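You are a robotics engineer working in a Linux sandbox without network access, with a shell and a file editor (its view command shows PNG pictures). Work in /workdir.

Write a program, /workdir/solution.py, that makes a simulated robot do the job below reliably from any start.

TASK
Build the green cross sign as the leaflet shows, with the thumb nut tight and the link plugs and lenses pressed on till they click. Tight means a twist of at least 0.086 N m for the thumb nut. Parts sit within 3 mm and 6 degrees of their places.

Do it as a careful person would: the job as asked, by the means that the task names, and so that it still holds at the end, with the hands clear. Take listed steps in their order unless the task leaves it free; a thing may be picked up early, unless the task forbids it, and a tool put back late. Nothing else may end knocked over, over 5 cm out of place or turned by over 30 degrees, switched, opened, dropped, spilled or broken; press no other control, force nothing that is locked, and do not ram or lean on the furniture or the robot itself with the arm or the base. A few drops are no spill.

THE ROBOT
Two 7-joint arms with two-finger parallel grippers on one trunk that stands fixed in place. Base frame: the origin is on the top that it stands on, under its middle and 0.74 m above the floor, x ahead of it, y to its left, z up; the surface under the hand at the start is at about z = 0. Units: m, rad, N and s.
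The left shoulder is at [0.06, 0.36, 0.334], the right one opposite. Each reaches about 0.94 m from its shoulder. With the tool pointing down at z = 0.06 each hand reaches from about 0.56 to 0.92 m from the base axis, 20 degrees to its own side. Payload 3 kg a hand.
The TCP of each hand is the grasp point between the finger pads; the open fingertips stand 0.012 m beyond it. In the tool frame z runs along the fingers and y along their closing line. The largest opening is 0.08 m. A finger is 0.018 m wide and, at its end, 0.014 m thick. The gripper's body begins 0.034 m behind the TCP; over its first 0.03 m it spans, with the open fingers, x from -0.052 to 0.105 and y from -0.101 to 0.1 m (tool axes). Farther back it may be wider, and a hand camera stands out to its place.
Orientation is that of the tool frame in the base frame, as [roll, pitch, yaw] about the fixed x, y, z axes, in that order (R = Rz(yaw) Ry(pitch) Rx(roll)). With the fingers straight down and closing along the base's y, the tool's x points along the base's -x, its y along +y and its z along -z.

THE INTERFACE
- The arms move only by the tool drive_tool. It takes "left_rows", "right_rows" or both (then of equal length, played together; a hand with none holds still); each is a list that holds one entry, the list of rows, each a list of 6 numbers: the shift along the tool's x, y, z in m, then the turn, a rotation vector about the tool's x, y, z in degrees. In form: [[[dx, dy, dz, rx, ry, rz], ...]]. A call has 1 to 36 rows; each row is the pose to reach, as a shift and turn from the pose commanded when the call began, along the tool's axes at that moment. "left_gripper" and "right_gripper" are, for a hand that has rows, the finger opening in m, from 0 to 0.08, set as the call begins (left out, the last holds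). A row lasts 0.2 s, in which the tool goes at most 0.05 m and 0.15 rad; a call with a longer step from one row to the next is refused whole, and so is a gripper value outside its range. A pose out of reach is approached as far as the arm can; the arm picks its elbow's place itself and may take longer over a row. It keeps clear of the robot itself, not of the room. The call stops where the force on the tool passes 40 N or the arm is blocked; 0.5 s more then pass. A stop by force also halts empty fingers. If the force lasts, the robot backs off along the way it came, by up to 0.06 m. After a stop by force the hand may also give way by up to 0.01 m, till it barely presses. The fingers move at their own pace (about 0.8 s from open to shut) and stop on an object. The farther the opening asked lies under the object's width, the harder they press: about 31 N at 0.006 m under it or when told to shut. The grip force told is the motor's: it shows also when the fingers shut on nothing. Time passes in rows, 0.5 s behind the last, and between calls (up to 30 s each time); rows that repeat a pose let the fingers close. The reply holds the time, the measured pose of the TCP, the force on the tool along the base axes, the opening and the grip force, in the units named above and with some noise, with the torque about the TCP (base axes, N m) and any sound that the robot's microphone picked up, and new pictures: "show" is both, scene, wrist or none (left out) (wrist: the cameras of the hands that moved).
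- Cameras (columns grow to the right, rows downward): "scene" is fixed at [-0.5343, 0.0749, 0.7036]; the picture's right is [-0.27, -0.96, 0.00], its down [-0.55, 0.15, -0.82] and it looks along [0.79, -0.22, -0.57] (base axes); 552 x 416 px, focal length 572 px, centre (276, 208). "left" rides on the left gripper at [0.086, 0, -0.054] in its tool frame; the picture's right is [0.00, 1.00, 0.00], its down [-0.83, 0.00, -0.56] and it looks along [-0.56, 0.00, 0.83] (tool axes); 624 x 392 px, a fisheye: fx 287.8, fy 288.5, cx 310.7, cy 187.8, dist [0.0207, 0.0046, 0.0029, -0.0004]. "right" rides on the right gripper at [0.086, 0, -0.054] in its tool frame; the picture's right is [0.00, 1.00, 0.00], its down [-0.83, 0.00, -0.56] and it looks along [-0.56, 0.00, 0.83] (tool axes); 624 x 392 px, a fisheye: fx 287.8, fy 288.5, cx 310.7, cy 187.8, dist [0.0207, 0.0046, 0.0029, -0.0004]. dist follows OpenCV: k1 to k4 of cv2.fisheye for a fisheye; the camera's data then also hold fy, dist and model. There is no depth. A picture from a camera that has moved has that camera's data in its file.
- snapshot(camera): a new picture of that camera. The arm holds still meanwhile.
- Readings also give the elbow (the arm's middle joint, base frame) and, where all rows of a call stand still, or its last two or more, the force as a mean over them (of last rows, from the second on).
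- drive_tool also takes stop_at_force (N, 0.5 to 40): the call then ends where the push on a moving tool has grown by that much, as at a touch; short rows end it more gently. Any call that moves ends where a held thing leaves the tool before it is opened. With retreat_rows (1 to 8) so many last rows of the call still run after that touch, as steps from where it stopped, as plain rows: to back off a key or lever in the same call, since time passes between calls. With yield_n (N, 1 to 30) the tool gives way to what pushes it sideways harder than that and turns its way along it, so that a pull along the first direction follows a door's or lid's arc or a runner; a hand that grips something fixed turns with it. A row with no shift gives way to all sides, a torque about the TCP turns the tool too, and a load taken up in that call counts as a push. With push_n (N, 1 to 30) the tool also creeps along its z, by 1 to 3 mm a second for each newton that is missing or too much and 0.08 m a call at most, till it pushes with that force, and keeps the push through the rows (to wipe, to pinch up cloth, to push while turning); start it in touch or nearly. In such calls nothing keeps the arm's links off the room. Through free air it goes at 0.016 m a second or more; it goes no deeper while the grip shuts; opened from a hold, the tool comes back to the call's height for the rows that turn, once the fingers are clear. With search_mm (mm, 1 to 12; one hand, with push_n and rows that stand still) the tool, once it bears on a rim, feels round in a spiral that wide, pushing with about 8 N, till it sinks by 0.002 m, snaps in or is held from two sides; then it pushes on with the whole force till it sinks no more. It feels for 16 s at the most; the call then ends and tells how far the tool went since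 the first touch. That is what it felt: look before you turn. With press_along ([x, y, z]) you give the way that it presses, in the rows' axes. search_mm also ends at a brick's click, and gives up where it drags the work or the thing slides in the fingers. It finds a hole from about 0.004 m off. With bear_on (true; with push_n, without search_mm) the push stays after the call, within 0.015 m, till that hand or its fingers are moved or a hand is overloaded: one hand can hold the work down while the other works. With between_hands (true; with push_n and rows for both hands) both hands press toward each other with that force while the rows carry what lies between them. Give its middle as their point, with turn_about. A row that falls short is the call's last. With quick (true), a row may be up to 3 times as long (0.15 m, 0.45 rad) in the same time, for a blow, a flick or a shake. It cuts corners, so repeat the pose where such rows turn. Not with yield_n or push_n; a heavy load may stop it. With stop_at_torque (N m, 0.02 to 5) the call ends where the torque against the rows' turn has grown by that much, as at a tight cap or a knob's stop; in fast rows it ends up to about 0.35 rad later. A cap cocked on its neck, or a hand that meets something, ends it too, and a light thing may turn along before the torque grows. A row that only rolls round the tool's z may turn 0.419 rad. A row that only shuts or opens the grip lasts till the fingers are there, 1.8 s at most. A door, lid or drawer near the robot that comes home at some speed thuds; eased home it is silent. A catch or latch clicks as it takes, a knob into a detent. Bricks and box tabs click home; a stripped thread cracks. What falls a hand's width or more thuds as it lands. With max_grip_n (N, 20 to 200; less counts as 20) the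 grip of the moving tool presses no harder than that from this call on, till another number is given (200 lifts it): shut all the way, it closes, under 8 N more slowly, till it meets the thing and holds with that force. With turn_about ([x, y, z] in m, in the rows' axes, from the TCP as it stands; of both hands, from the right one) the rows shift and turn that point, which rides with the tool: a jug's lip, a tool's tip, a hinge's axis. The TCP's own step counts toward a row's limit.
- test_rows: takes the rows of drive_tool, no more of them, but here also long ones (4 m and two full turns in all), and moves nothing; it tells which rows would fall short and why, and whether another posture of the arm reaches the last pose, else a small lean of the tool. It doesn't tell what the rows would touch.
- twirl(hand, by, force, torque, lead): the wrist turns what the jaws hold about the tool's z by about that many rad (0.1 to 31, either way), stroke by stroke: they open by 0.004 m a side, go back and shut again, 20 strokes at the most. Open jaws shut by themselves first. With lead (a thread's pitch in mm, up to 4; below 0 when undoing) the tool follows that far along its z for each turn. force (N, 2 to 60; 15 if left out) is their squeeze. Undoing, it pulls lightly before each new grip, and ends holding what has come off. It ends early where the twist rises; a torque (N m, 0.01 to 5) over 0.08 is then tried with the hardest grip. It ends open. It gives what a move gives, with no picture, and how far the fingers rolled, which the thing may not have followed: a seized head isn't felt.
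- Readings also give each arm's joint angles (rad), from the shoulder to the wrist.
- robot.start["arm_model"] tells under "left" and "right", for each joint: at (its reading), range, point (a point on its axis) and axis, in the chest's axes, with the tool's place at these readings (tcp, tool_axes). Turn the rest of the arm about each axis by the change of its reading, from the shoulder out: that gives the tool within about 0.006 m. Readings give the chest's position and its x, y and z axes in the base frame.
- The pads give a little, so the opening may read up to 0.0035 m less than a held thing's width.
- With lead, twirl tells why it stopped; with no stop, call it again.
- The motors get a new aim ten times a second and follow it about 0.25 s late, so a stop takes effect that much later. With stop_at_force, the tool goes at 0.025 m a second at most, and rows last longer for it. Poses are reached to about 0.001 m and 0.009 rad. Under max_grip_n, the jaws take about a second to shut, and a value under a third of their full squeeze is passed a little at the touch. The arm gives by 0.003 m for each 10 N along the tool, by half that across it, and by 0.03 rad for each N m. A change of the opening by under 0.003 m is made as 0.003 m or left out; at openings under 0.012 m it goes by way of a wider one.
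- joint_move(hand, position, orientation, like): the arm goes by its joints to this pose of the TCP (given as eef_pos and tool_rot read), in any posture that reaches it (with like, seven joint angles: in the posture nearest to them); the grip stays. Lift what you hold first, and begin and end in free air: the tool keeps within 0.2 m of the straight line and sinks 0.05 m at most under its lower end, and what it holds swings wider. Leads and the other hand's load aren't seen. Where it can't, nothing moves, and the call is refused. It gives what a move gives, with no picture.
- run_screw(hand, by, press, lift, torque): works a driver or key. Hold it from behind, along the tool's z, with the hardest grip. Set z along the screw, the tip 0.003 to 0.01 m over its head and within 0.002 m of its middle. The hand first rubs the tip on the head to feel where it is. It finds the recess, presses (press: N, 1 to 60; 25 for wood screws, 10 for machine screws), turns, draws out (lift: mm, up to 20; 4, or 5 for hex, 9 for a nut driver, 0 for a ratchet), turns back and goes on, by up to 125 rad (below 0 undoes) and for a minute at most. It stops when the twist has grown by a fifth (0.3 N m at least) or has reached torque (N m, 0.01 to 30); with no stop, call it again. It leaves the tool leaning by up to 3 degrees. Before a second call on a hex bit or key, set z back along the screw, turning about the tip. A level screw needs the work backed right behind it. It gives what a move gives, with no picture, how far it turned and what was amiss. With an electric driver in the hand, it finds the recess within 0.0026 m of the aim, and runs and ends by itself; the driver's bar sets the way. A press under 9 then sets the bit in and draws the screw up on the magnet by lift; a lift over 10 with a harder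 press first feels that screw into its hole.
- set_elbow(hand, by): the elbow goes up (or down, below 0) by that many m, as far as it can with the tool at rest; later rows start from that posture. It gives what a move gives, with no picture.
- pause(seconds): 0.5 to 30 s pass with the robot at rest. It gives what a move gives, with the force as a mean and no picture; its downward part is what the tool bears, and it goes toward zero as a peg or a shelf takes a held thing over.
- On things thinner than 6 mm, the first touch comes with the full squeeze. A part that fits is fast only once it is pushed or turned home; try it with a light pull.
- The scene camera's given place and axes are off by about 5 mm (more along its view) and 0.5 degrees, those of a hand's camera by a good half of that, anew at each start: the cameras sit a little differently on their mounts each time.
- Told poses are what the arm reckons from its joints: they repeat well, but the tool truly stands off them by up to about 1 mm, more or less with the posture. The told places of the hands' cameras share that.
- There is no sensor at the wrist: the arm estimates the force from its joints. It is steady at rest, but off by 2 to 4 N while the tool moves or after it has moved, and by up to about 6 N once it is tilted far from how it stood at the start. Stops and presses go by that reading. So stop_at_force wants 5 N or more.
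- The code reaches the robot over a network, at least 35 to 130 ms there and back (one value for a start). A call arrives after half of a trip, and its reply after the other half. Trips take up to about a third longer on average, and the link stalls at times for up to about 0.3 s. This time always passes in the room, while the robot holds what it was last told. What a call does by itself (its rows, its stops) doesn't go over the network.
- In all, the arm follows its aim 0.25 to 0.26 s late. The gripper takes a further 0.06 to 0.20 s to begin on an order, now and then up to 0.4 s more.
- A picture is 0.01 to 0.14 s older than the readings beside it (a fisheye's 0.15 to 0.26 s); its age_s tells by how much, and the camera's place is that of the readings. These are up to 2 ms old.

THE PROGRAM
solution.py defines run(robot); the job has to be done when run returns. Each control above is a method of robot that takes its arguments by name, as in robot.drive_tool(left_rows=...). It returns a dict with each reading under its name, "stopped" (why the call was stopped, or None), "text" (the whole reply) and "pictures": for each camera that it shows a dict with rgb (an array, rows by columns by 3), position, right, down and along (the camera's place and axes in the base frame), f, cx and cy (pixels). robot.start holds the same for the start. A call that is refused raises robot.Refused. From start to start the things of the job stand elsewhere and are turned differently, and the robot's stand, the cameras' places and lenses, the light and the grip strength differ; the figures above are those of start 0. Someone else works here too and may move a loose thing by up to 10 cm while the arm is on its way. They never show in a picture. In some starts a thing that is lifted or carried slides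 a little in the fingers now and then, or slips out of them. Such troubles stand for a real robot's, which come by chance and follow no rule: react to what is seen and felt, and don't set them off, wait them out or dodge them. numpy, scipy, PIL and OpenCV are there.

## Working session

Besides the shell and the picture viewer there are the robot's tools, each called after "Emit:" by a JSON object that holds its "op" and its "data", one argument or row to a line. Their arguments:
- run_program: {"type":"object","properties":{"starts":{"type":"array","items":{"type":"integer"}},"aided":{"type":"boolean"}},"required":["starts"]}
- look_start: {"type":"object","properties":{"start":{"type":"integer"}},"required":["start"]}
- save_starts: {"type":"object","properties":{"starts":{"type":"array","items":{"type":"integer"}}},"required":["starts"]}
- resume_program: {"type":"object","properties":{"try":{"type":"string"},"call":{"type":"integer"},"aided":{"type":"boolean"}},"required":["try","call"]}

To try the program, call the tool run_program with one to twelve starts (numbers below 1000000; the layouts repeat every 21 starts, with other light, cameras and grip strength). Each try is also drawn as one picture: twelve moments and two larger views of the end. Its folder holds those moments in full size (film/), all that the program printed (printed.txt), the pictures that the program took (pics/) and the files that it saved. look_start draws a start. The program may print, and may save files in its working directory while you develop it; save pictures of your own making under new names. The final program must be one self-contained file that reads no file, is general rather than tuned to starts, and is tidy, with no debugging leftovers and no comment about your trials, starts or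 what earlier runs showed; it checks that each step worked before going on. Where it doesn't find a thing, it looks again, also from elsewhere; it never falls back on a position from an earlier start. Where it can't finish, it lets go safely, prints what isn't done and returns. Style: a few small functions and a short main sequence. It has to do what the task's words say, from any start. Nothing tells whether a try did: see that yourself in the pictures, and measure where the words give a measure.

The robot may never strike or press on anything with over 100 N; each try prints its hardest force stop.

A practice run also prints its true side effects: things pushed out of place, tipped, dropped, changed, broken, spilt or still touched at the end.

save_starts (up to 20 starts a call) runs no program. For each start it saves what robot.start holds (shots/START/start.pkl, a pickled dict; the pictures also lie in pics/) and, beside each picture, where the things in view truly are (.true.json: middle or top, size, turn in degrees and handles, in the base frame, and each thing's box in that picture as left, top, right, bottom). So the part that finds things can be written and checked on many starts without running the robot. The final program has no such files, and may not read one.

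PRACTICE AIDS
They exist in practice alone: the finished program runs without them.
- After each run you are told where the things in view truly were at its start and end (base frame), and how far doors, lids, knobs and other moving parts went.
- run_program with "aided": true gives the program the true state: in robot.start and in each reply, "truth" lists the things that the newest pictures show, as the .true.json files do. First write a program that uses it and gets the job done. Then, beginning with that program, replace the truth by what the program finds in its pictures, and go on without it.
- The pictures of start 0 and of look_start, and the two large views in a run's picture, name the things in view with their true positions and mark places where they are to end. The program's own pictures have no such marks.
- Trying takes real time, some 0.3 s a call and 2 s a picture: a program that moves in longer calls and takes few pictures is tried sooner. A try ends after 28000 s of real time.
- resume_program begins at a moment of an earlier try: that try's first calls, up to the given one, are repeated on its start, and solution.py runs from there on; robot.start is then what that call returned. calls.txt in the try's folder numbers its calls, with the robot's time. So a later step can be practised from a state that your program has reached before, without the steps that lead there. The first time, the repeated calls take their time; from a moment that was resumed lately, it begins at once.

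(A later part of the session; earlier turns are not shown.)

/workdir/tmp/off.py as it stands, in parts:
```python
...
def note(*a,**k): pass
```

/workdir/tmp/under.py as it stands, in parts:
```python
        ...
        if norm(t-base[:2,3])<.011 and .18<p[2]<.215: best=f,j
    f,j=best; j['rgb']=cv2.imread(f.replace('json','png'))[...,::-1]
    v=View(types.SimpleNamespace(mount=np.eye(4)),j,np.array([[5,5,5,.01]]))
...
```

Emit:
{"op": "run_program", "data": {
  "starts": [172,173,174,175,176,177,178,179,180,190,202,207]
}}

```text
start 172: the program ran to its end; ended at 1284 s after 713 calls; force stops 0; side effects: none; picture: runs/050_start172/film.png
truly, at the start (base frame, m): driver block middle [0.13, -0.108, 0.006], turned -155.0 degrees; light module middle [0.171, -0.048, 0.006], turned -52.0 degrees; light module middle [0.209, -0.303, 0.006], turned -180.0 degrees; light module middle [0.124, -0.233, 0.006], turned 147.0 degrees; light module middle [0.305, 0.183, 0.006], turned 109.0 degrees; thumb nut middle [0.249, -0.056, 0.007], turned 121.0 degrees; square lens middle [0.397, -0.417, 0.021], turned 72.0 degrees; link plug middle [0.236, 0.041, 0.006], turned 110.0 degrees; long lens middle [0.484, -0.318, 0.021], turned 33.0 degrees; link plug middle [0.302, 0.054, 0.006], turned 18.0 degrees; long lens middle [0.529, -0.394, 0.021], turned 38.0 degrees; link plug middle [0.058, 0.101, 0.006], turned -71.0 degrees; long lens middle [0.561, -0.238, 0.021], turned 32.0 degrees; link plug middle [0.1, -0.056, 0.006], turned -112.0 degrees; long lens middle [0.748, -0.287, 0.021], turned 2.0 degrees; sign leaflet middle [0.539, 0.022, 0.133], turned -47.0 degrees
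truly, at the end (base frame, m): light module middle [0.308, -0.223, 0.028], turned -135.0 degrees; square lens middle [0.358, -0.173, 0.038], turned -135.0 degrees; link plug middle [0.377, -0.152, 0.036], turned 45.0 degrees; long lens middle [0.408, -0.222, 0.038], turned -45.0 degrees; long lens middle [0.308, -0.222, 0.038], turned -135.0 degrees; link plug middle [0.337, -0.193, 0.036], turned 45.0 degrees; long lens middle [0.408, -0.123, 0.038], turned 45.0 degrees; long lens middle [0.308, -0.123, 0.038], turned 135.0 degrees
Going on after a setback: a long lens slipped out of the fingers.

start 173: the program ran to its end; ended at 1289 s after 700 calls; force stops 0; side effects: none; picture: runs/050_start173/film.png
truly, at the start (base frame, m): driver block middle [0.147, -0.13, 0.006], turned 90.0 degrees; light module middle [0.15, -0.241, 0.006], turned 103.0 degrees; light module middle [0.235, -0.014, 0.006], turned -39.0 degrees; light module middle [0.255, 0.048, 0.006], turned -68.0 degrees; light module middle [0.308, 0.074, 0.006], turned -45.0 degrees; thumb nut middle [0.044, -0.228, 0.007], turned 47.0 degrees; square lens middle [0.463, -0.345, 0.021], turned -131.0 degrees; link plug middle [0.111, 0.142, 0.006], turned -176.0 degrees; long lens middle [0.244, -0.335, 0.021], turned 153.0 degrees; long lens middle [0.395, -0.428, 0.021], turned 49.0 degrees; link plug middle [0.193, -0.053, 0.006], turned 135.0 degrees; long lens middle [0.571, -0.244, 0.021], turned 58.0 degrees; link plug middle [0.325, 0.192, 0.006], turned 81.0 degrees; long lens middle [0.631, -0.303, 0.021], turned 45.0 degrees; sign leaflet middle [0.553, 0.009, 0.133], turned -45.0 degrees; side panel middle [0.61, -0.418, 0.046], turned -135.0 degrees
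truly, at the end (base frame, m): light module middle [0.308, -0.222, 0.028], turned -135.0 degrees; square lens middle [0.358, -0.173, 0.038], turned -135.0 degrees; long lens middle [0.308, -0.222, 0.038], turned -135.0 degrees; long lens middle [0.408, -0.222, 0.038], turned -45.0 degrees; long lens middle [0.408, -0.123, 0.038], turned 45.0 degrees; long lens middle [0.308, -0.123, 0.038], turned 135.0 degrees
Going on after a setback: the driver block does not lie as it seemed to.
Going on after a setback: the link plug is not where it was.

start 174: the program ran to its end; ended at 1401 s after 865 calls; force stops 0; side effects: none; picture: runs/050_start174/film.png
truly, at the start (base frame, m): driver block middle [0.045, 0.164, 0.006], turned 37.0 degrees; light module middle [0.176, -0.025, 0.006], turned -40.0 degrees; light module middle [0.159, -0.126, 0.006], turned -66.0 degrees; light module middle [0.258, 0.052, 0.006], turned -41.0 degrees; light module middle [0.242, 0.0, 0.006], turned 129.0 degrees; thumb nut middle [0.07, 0.029, 0.007], turned 141.0 degrees; square lens middle [0.348, -0.499, 0.021], turned 46.0 degrees; link plug middle [0.234, -0.278, 0.006], turned 146.0 degrees; long lens middle [0.494, -0.347, 0.021], turned 88.0 degrees; link plug middle [0.293, 0.089, 0.006], turned -60.0 degrees; long lens middle [0.289, -0.367, 0.021], turned -176.0 degrees; link plug middle [0.095, -0.201, 0.006], turned 94.0 degrees; long lens middle [0.556, -0.238, 0.021], turned 11.0 degrees; link plug middle [0.335, 0.14, 0.006], turned -117.0 degrees; long lens middle [0.765, -0.26, 0.021], turned -150.0 degrees; sign leaflet middle [0.571, 0.01, 0.133], turned -45.0 degrees
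truly, at the end (base frame, m): light module middle [0.308, -0.223, 0.028], turned -135.0 degrees; square lens middle [0.358, -0.173, 0.038], turned 136.0 degrees; long lens middle [0.408, -0.222, 0.038], turned -45.0 degrees; long lens middle [0.308, -0.222, 0.038], turned -135.0 degrees; long lens middle [0.408, -0.123, 0.038], turned 45.0 degrees; long lens middle [0.308, -0.123, 0.038], turned 135.0 degrees
Going on after a setback: the fingers met something on their way to the driver block.

start 175: the program ran to its end; ended at 1304 s after 732 calls; force stops 0; side effects: none; picture: runs/050_start175/film.png
truly, at the start (base frame, m): driver block middle [0.385, -0.397, 0.006], turned 40.0 degrees; light module middle [0.063, 0.144, 0.006], turned 122.0 degrees; light module middle [0.341, 0.208, 0.006], turned 107.0 degrees; light module middle [0.301, 0.139, 0.006], turned -179.0 degrees; light module middle [0.299, 0.017, 0.006], turned 37.0 degrees; thumb nut middle [0.258, -0.07, 0.007], turned -42.0 degrees; square lens middle [0.181, -0.242, 0.021], turned -24.0 degrees; link plug middle [0.188, -0.039, 0.006], turned 72.0 degrees; long lens middle [0.493, -0.314, 0.021], turned 19.0 degrees; link plug middle [0.148, -0.086, 0.006], turned 48.0 degrees; long lens middle [0.334, -0.518, 0.021], turned -47.0 degrees; link plug middle [0.426, -0.026, 0.006], turned -22.0 degrees; long lens middle [0.573, -0.241, 0.021], turned 49.0 degrees; link plug middle [0.473, -0.078, 0.006], turned 149.0 degrees; long lens middle [0.635, -0.293, 0.021], turned 32.0 degrees; sign leaflet middle [0.551, 0.021, 0.133], turned -45.0 degrees
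truly, at the end (base frame, m): light module middle [0.308, -0.223, 0.028], turned -135.0 degrees; square lens middle [0.358, -0.173, 0.038], turned 135.0 degrees; long lens middle [0.408, -0.123, 0.038], turned 45.0 degrees; long lens middle [0.308, -0.123, 0.038], turned 135.0 degrees; long lens middle [0.408, -0.222, 0.038], turned -45.0 degrees; long lens middle [0.308, -0.222, 0.038], turned -135.0 degrees

start 176: the program ran to its end; ended at 1529 s after 826 calls; force stops 1, the hardest at 40 N; side effects: none; picture: runs/050_start176/film.png
truly, at the start (base frame, m): driver block middle [0.084, -0.225, 0.006], turned -95.0 degrees; light module middle [0.173, -0.245, 0.006], turned 67.0 degrees; light module middle [0.208, 0.003, 0.006], turned -52.0 degrees; light module middle [0.275, 0.047, 0.006], turned 77.0 degrees; light module middle [0.268, 0.183, 0.006], turned 119.0 degrees; thumb nut middle [0.174, -0.031, 0.007], turned 157.0 degrees; square lens middle [0.282, -0.425, 0.021], turned 172.0 degrees; link plug middle [0.145, -0.152, 0.006], turned -159.0 degrees; long lens middle [0.495, -0.337, 0.021], turned 123.0 degrees; link plug middle [0.26, -0.055, 0.006], turned 26.0 degrees; long lens middle [0.378, -0.476, 0.021], turned -139.0 degrees; link plug middle [0.097, 0.125, 0.006], turned 94.0 degrees; long lens middle [0.57, -0.22, 0.021], turned 145.0 degrees; link plug middle [0.344, 0.027, 0.006], turned 57.0 degrees; long lens middle [0.615, -0.305, 0.021], turned 44.0 degrees; sign leaflet middle [0.561, 0.02, 0.133], turned -45.0 degrees
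truly, at the end (base frame, m): light module middle [0.308, -0.222, 0.028], turned -135.0 degrees; square lens middle [0.358, -0.173, 0.038], turned -45.0 degrees; long lens middle [0.408, -0.222, 0.038], turned -45.0 degrees; long lens middle [0.308, -0.123, 0.038], turned 135.0 degrees; long lens middle [0.408, -0.123, 0.038], turned 45.0 degrees; long lens middle [0.308, -0.222, 0.038], turned -135.0 degrees
Going on after a setback: the square lens cannot be handled as was planned.
Going on after a setback: the long lens did not go into its seat.
Going on after a setback: the long lens did not go into its seat.
Going on after a setback: the long lens cannot be handled as was planned.
Going on after a setback: the long lens did not sit in the hand as it seemed to.

start 177: the program ran to its end; ended at 1634 s after 919 calls; force stops 0; side effects: none; picture: runs/050_start177/film.png
truly, at the start (base frame, m): driver block middle [0.07, -0.069, 0.006], turned 160.0 degrees; light module middle [0.162, -0.276, 0.006], turned 106.0 degrees; light module middle [0.2, -0.021, 0.006], turned -40.0 degrees; light module middle [0.295, 0.11, 0.006], turned 27.0 degrees; light module middle [0.365, 0.226, 0.006], turned -60.0 degrees; thumb nut middle [0.261, -0.058, 0.007], turned -128.0 degrees; square lens middle [0.288, -0.423, 0.021], turned 44.0 degrees; link plug middle [0.117, -0.189, 0.006], turned 86.0 degrees; long lens middle [0.589, -0.27, 0.021], turned -59.0 degrees; link plug middle [0.317, 0.042, 0.006], turned -146.0 degrees; long lens middle [0.521, -0.393, 0.021], turned 56.0 degrees; link plug middle [0.073, 0.09, 0.006], turned 111.0 degrees; long lens middle [0.407, -0.507, 0.021], turned 109.0 degrees; link plug middle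 [0.142, 0.236, 0.006], turned 57.0 degrees; long lens middle [0.717, -0.246, 0.021], turned 44.0 degrees; sign leaflet middle [0.557, 0.013, 0.133], turned -45.0 degrees
truly, at the end (base frame, m): light module middle [0.308, -0.222, 0.028], turned -135.0 degrees; square lens middle [0.358, -0.173, 0.038], turned -135.0 degrees; long lens middle [0.408, -0.123, 0.038], turned 45.0 degrees; long lens middle [0.308, -0.222, 0.038], turned -135.0 degrees; long lens middle [0.408, -0.222, 0.038], turned -45.0 degrees; long lens middle [0.308, -0.123, 0.038], turned 135.0 degrees
Going on after a setback: the light module cannot be handled as was planned.
Going on after a setback: the link plug is not where it was.
Going on after a setback: the link plug is not where it was.
Going on after a setback: a long lens slipped out of the fingers.
Going on after a setback: the long lens is not where it was.

start 178: the program ran to its end; ended at 1565 s after 862 calls; force stops 0; side effects: none; picture: runs/050_start178/film.png
truly, at the start (base frame, m): driver block middle [0.1, -0.116, 0.006], turned 52.0 degrees; light module middle [0.176, -0.026, 0.006], turned -54.0 degrees; light module middle [0.279, 0.052, 0.006], turned -73.0 degrees; light module middle [0.249, -0.015, 0.006], turned -45.0 degrees; light module middle [0.136, -0.164, 0.006], turned 49.0 degrees; thumb nut middle [0.145, -0.293, 0.007], turned -169.0 degrees; square lens middle [0.437, -0.337, 0.021], turned 41.0 degrees; link plug middle [0.224, 0.206, 0.006], turned -2.0 degrees; long lens middle [0.284, -0.383, 0.021], turned -53.0 degrees; link plug middle [0.404, 0.205, 0.006], turned -11.0 degrees; long lens middle [0.526, -0.378, 0.021], turned 30.0 degrees; link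 plug middle [0.164, -0.092, 0.006], turned 138.0 degrees; long lens middle [0.532, -0.252, 0.021], turned 47.0 degrees; link plug middle [0.157, 0.211, 0.006], turned 47.0 degrees; long lens middle [0.611, -0.298, 0.021], turned 57.0 degrees; sign leaflet middle [0.569, 0.002, 0.133], turned -43.0 degrees
truly, at the end (base frame, m): light module middle [0.308, -0.222, 0.028], turned -136.0 degrees; square lens middle [0.358, -0.173, 0.038], turned 45.0 degrees; long lens middle [0.408, -0.222, 0.038], turned -45.0 degrees; long lens middle [0.308, -0.222, 0.038], turned -135.0 degrees; long lens middle [0.408, -0.123, 0.038], turned 45.0 degrees; long lens middle [0.308, -0.123, 0.038], turned 135.0 degrees
Going on after a setback: the thumb nut cannot be handled as was planned.
Going on after a setback: no thumb nut can be grasped where it lies.
Going on after a setback: the thumb nut cannot be handled as was planned.
Going on after a setback: the light module does not lie as it seemed to.
Going on after a setback: a link plug slipped out of the fingers.
Going on after a setback: a link plug slipped out of the fingers.
Going on after a setback: a long lens slipped out of the fingers.

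start 179: the program ran to its end; ended at 1399 s after 767 calls; force stops 0; side effects: none; picture: runs/050_start179/film.png
truly, at the start (base frame, m): driver block middle [0.181, -0.118, 0.006], turned -141.0 degrees; light module middle [0.239, 0.206, 0.006], turned -55.0 degrees; light module middle [0.191, -0.265, 0.006], turned 68.0 degrees; light module middle [0.279, -0.014, 0.006], turned 28.0 degrees; light module middle [0.269, 0.055, 0.006], turned 51.0 degrees; thumb nut middle [0.145, -0.192, 0.007], turned 174.0 degrees; square lens middle [0.391, -0.491, 0.021], turned 148.0 degrees; link plug middle [0.287, 0.138, 0.006], turned 172.0 degrees; long lens middle [0.504, -0.298, 0.021], turned 58.0 degrees; link plug middle [0.425, -0.032, 0.006], turned -45.0 degrees; long lens middle [0.254, -0.344, 0.021], turned 24.0 degrees; link plug middle [0.183, -0.033, 0.006], turned 55.0 degrees; long lens middle [0.317, -0.438, 0.021], turned 42.0 degrees; link plug middle [0.099, 0.144, 0.006], turned -77.0 degrees; long lens middle [0.634, -0.256, 0.021], turned 44.0 degrees; sign leaflet middle [0.551, 0.021, 0.133], turned -45.0 degrees
truly, at the end (base frame, m): light module middle [0.308, -0.223, 0.028], turned -135.0 degrees; square lens middle [0.358, -0.173, 0.038], turned -45.0 degrees; long lens middle [0.408, -0.123, 0.038], turned 45.0 degrees; long lens middle [0.308, -0.123, 0.038], turned 135.0 degrees; long lens middle [0.308, -0.222, 0.038], turned -135.0 degrees; long lens middle [0.408, -0.222, 0.038], turned -45.0 degrees

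start 180: the program ran to its end; ended at 1258 s after 682 calls; force stops 0; side effects: none; picture: runs/050_start180/film.png
truly, at the start (base frame, m): driver block middle [0.054, -0.092, 0.006], turned 137.0 degrees; light module middle [0.154, -0.078, 0.006], turned -65.0 degrees; light module middle [0.273, 0.216, 0.006], turned -136.0 degrees; light module middle [0.222, -0.016, 0.006], turned 146.0 degrees; light module middle [0.328, 0.062, 0.006], turned -50.0 degrees; square lens middle [0.529, -0.346, 0.021], turned 96.0 degrees; link plug middle [0.158, 0.203, 0.006], turned 88.0 degrees; long lens middle [0.256, -0.347, 0.021], turned -61.0 degrees; link plug middle [0.063, 0.099, 0.006], turned -116.0 degrees; long lens middle [0.429, -0.399, 0.021], turned 118.0 degrees; link plug middle [0.089, 0.198, 0.006], turned 142.0 degrees; long lens middle [0.561, -0.216, 0.021], turned 36.0 degrees; link plug middle [0.272, 0.025, 0.006], turned -140.0 degrees; long lens middle [0.708, -0.256, 0.021], turned -105.0 degrees; sign leaflet middle [0.551, 0.021, 0.133], turned -45.0 degrees; side panel middle [0.61, -0.418, 0.046], turned -135.0 degrees
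truly, at the end (base frame, m): light module middle [0.308, -0.222, 0.028], turned -135.0 degrees; square lens middle [0.358, -0.173, 0.038], turned -45.0 degrees; long lens middle [0.308, -0.222, 0.038], turned -135.0 degrees; long lens middle [0.408, -0.123, 0.038], turned 44.0 degrees; long lens middle [0.308, -0.123, 0.038], turned 135.0 degrees; long lens middle [0.408, -0.222, 0.038], turned -45.0 degrees

start 190: the program ran to its end; ended at 1284 s after 699 calls; force stops 0; side effects: none; picture: runs/050_start190/film.png
truly, at the start (base frame, m): driver block middle [0.325, 0.191, 0.006], turned 29.0 degrees; light module middle [0.212, -0.037, 0.006], turned -33.0 degrees; light module middle [0.262, 0.007, 0.006], turned 138.0 degrees; light module middle [0.294, 0.075, 0.006], turned -13.0 degrees; light module middle [0.111, 0.17, 0.006], turned 53.0 degrees; thumb nut middle [0.36, 0.03, 0.007], turned -100.0 degrees; square lens middle [0.373, -0.433, 0.021], turned 155.0 degrees; link plug middle [0.099, 0.095, 0.006], turned 42.0 degrees; long lens middle [0.436, -0.489, 0.021], turned -138.0 degrees; link plug middle [0.168, 0.071, 0.014], turned -47.0 degrees; long lens middle [0.485, -0.318, 0.021], turned -69.0 degrees; link plug middle [0.084, -0.038, 0.006], turned 48.0 degrees; long lens middle [0.585, -0.233, 0.021], turned 44.0 degrees; link plug middle [0.099, -0.154, 0.006], turned 118.0 degrees; long lens middle [0.61, -0.328, 0.021], turned 48.0 degrees; sign leaflet middle [0.541, 0.039, 0.133], turned -45.0 degrees
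truly, at the end (base frame, m): light module middle [0.308, -0.223, 0.028], turned -135.0 degrees; square lens middle [0.358, -0.173, 0.038], turned -135.0 degrees; long lens middle [0.308, -0.123, 0.038], turned 135.0 degrees; long lens middle [0.408, -0.123, 0.038], turned 45.0 degrees; long lens middle [0.408, -0.222, 0.038], turned -45.0 degrees; long lens middle [0.308, -0.222, 0.038], turned -135.0 degrees
Going on after a setback: the link plug is not where it was.
Going on after a setback: the long lens does not lie as it seemed to.

start 202: the program ran to its end; ended at 1496 s after 806 calls; force stops 0; side effects: none; picture: runs/050_start202/film.png
truly, at the start (base frame, m): driver block middle [0.171, -0.106, 0.006], turned -41.0 degrees; light module middle [0.267, -0.002, 0.006], turned 134.0 degrees; light module middle [0.18, -0.307, 0.006], turned -126.0 degrees; light module middle [0.257, 0.189, 0.006], turned -65.0 degrees; light module middle [0.329, 0.159, 0.006], turned -127.0 degrees; thumb nut middle [0.188, 0.175, 0.007], turned 136.0 degrees; square lens middle [0.302, -0.499, 0.021], turned 72.0 degrees; link plug middle [0.181, -0.004, 0.006], turned -137.0 degrees; long lens middle [0.491, -0.293, 0.021], turned 131.0 degrees; link plug middle [0.327, 0.049, 0.006], turned -141.0 degrees; long lens middle [0.554, -0.376, 0.021], turned 34.0 degrees; link plug middle [0.239, -0.074, 0.006], turned -104.0 degrees; long lens middle [0.574, -0.236, 0.021], turned 62.0 degrees; link plug middle [0.133, -0.187, 0.006], turned 75.0 degrees; long lens middle [0.633, -0.298, 0.021], turned 46.0 degrees; sign leaflet middle [0.551, 0.021, 0.133], turned -45.0 degrees
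truly, at the end (base frame, m): light module middle [0.308, -0.223, 0.028], turned -135.0 degrees; square lens middle [0.358, -0.173, 0.038], turned -135.0 degrees; long lens middle [0.308, -0.123, 0.038], turned 135.0 degrees; long lens middle [0.308, -0.222, 0.038], turned -135.0 degrees; long lens middle [0.408, -0.123, 0.038], turned 45.0 degrees; long lens middle [0.408, -0.222, 0.038], turned -45.0 degrees
Going on after a setback: the long lens is not where it was.

start 207: the program ran to its end; ended at 1633 s after 878 calls; force stops 0; side effects: none; picture: runs/050_start207/film.png
truly, at the start (base frame, m): driver block middle [0.189, -0.044, 0.006], turned 96.0 degrees; light module middle [0.068, -0.135, 0.006], turned -44.0 degrees; light module middle [0.387, -0.045, 0.006], turned -160.0 degrees; light module middle [0.52, 0.022, 0.006], turned -166.0 degrees; light module middle [0.47, -0.065, 0.006], turned -90.0 degrees; thumb nut middle [0.301, -0.131, 0.007], turned -84.0 degrees; square lens middle [0.335, -0.53, 0.021], turned -86.0 degrees; link plug middle [0.396, -0.117, 0.006], turned 67.0 degrees; long lens middle [0.24, -0.483, 0.021], turned -1.0 degrees; link plug middle [0.127, -0.238, 0.006], turned -23.0 degrees; long lens middle [0.136, -0.507, 0.021], turned 123.0 degrees; link plug middle [0.411, 0.117, 0.006], turned -8.0 degrees; long lens middle [0.431, -0.449, 0.021], turned 14.0 degrees; link plug middle [0.287, -0.037, 0.006], turned -79.0 degrees; long lens middle [0.427, -0.547, 0.021], turned 180.0 degrees; side panel middle [0.336, -0.626, 0.046], turned -180.0 degrees
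truly, at the end (base frame, m): light module middle [0.331, -0.345, 0.028], turned -90.0 degrees; square lens middle [0.331, -0.275, 0.038], turned 90.0 degrees; long lens middle [0.331, -0.204, 0.038], turned 90.0 degrees; long lens middle [0.331, -0.345, 0.038], turned -90.0 degrees; long lens middle [0.402, -0.275, 0.038], turned 0.0 degrees; long lens middle [0.261, -0.275, 0.038], turned -180.0 degrees
Going on after a setback: the light module cannot be handled as was planned.
Going on after a setback: the light module did not sit in the hand as it seemed to.
Going on after a setback: the link plug is not where it was.
Going on after a setback: the link plug is not where it was.
Going on after a setback: the long lens cannot be handled as was planned.
```

```bash
cd /workdir && R=$(ls -d runs/*_start207 | tail -1 | cut -c6-8); echo $R; OMP_NUM_THREADS=1 python3 tmp/under.py $R | tr '\n' ';'; cat runs/${R}_*/printed.txt | sed 's/\[.*//' | sort | uniq -c | sort -rn
```

```text
050
172 581_right.json twirls 2;173 584_right.json twirls 3;174 777_right.json twirls 3;175 /640_left.json twirls 3;176 /661_left.json twirls 2;177 /740_left.json twirls 3;178 670_right.json twirls 3;179 628_right.json twirls 3;180 588_right.json twirls 3;190 611_right.json twirls 2;202 /650_left.json twirls 3;207 /721_left.json twirls 3;      6 Going on after a setback: the link plug is not where it was.
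      3 Going on after a setback: a long lens slipped out of the fingers.
      2 Going on after a setback: the thumb nut cannot be handled as was planned.
      2 Going on after a setback: the long lens is not where it was.
      2 Going on after a setback: the long lens did not go into its seat.
      2 Going on after a setback: the long lens cannot be handled as was planned.
      2 Going on after a setback: the light module cannot be handled as was planned.
      2 Going on after a setback: a link plug slipped out of the fingers.
      1 Going on after a setback: the square lens cannot be handled as was planned.
      1 Going on after a setback: the long lens does not lie as it seemed to.
      1 Going on after a setback: the long lens did not sit in the hand as it seemed to.
      1 Going on after a setback: the light module does not lie as it seemed to.
      1 Going on after a setback: the light module did not sit in the hand as it seemed to.
      1 Going on after a setback: the fingers met something on their way to the driver block.
      1 Going on after a setback: the driver block does not lie as it seemed to.
      1 Going on after a setback: no thumb nut can be grasped where it lies.
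```

View /workdir/tmp/a.png

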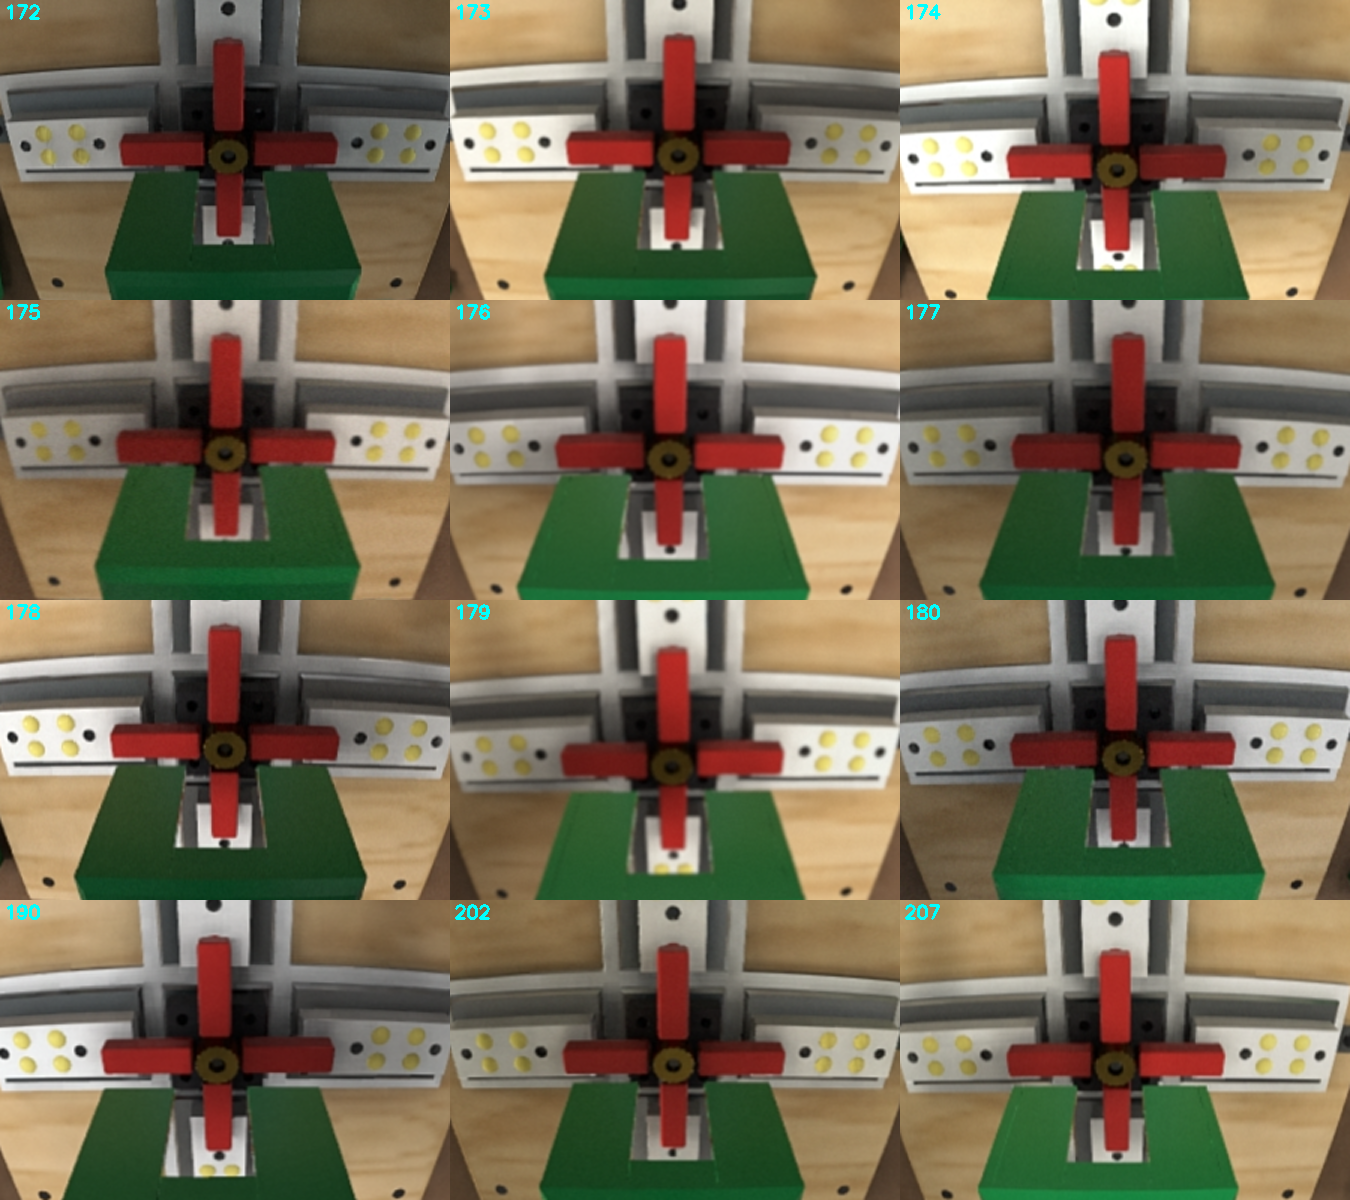

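```bash
cd /workdir && cmp solution.py runs/050_start207/solution.py && echo "solution.py is the file that ran" && wc -l solution.py; grep -c "note(\|truth\|open(\|imwrite\|pickle" solution.py; sed -i 's/^    f,j=best;/    if best is None: print(s,"none"); continue\n    f,j=best;/' tmp/under.py; OMP_NUM_THREADS=1 python3 tmp/under.py 048 | tr '\n' ';'; python3 -c "
import cv2; im=cv2.imread('tmp/a.png'); cv2.imwrite('tmp/a048.png',cv2.resize(im,None,fx=.7,fy=.7,interpolation=cv2.INTER_AREA))"
```

```text
solution.py is the file that ran
1981 solution.py
0
163 624_right.json twirls 3;164 /679_left.json twirls 3;166 /767_left.json twirls 3;167 /615_left.json twirls 3;168 /706_left.json twirls 3;169 none;170 592_right.json twirls 2;171 784_right.json twirls 3;181 /667_left.json twirls 3;182 628_right.json twirls 3;186 /916_left.json twirls 3;196 /652_left.json twirls 3;
```

View /workdir/tmp/a048.png

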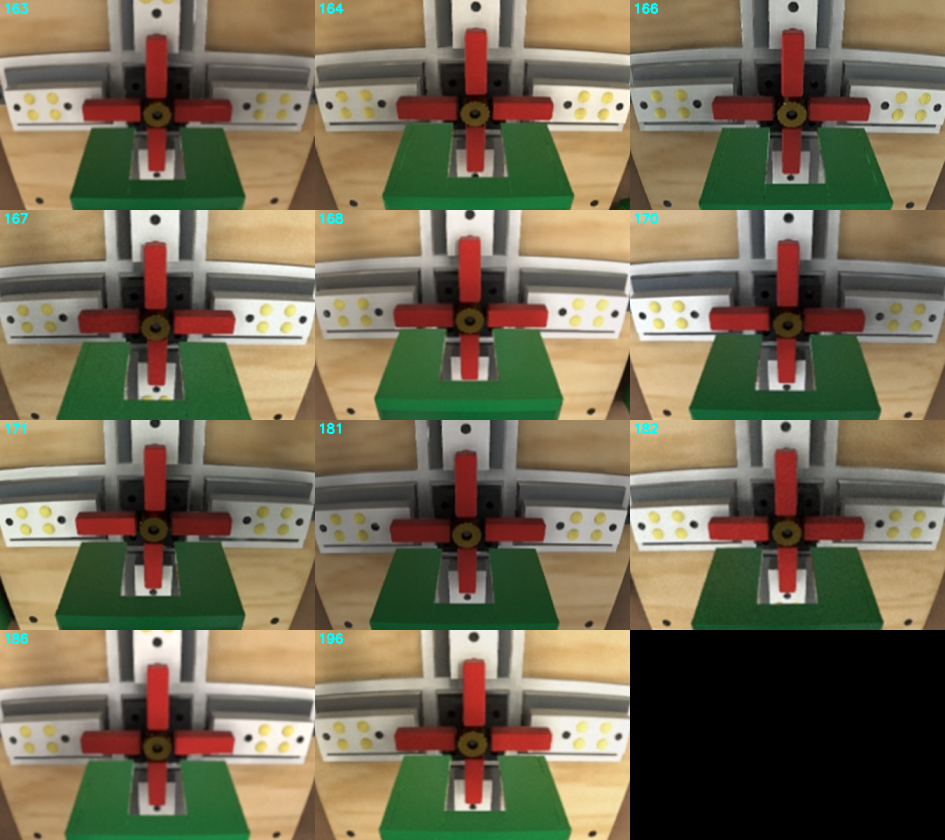

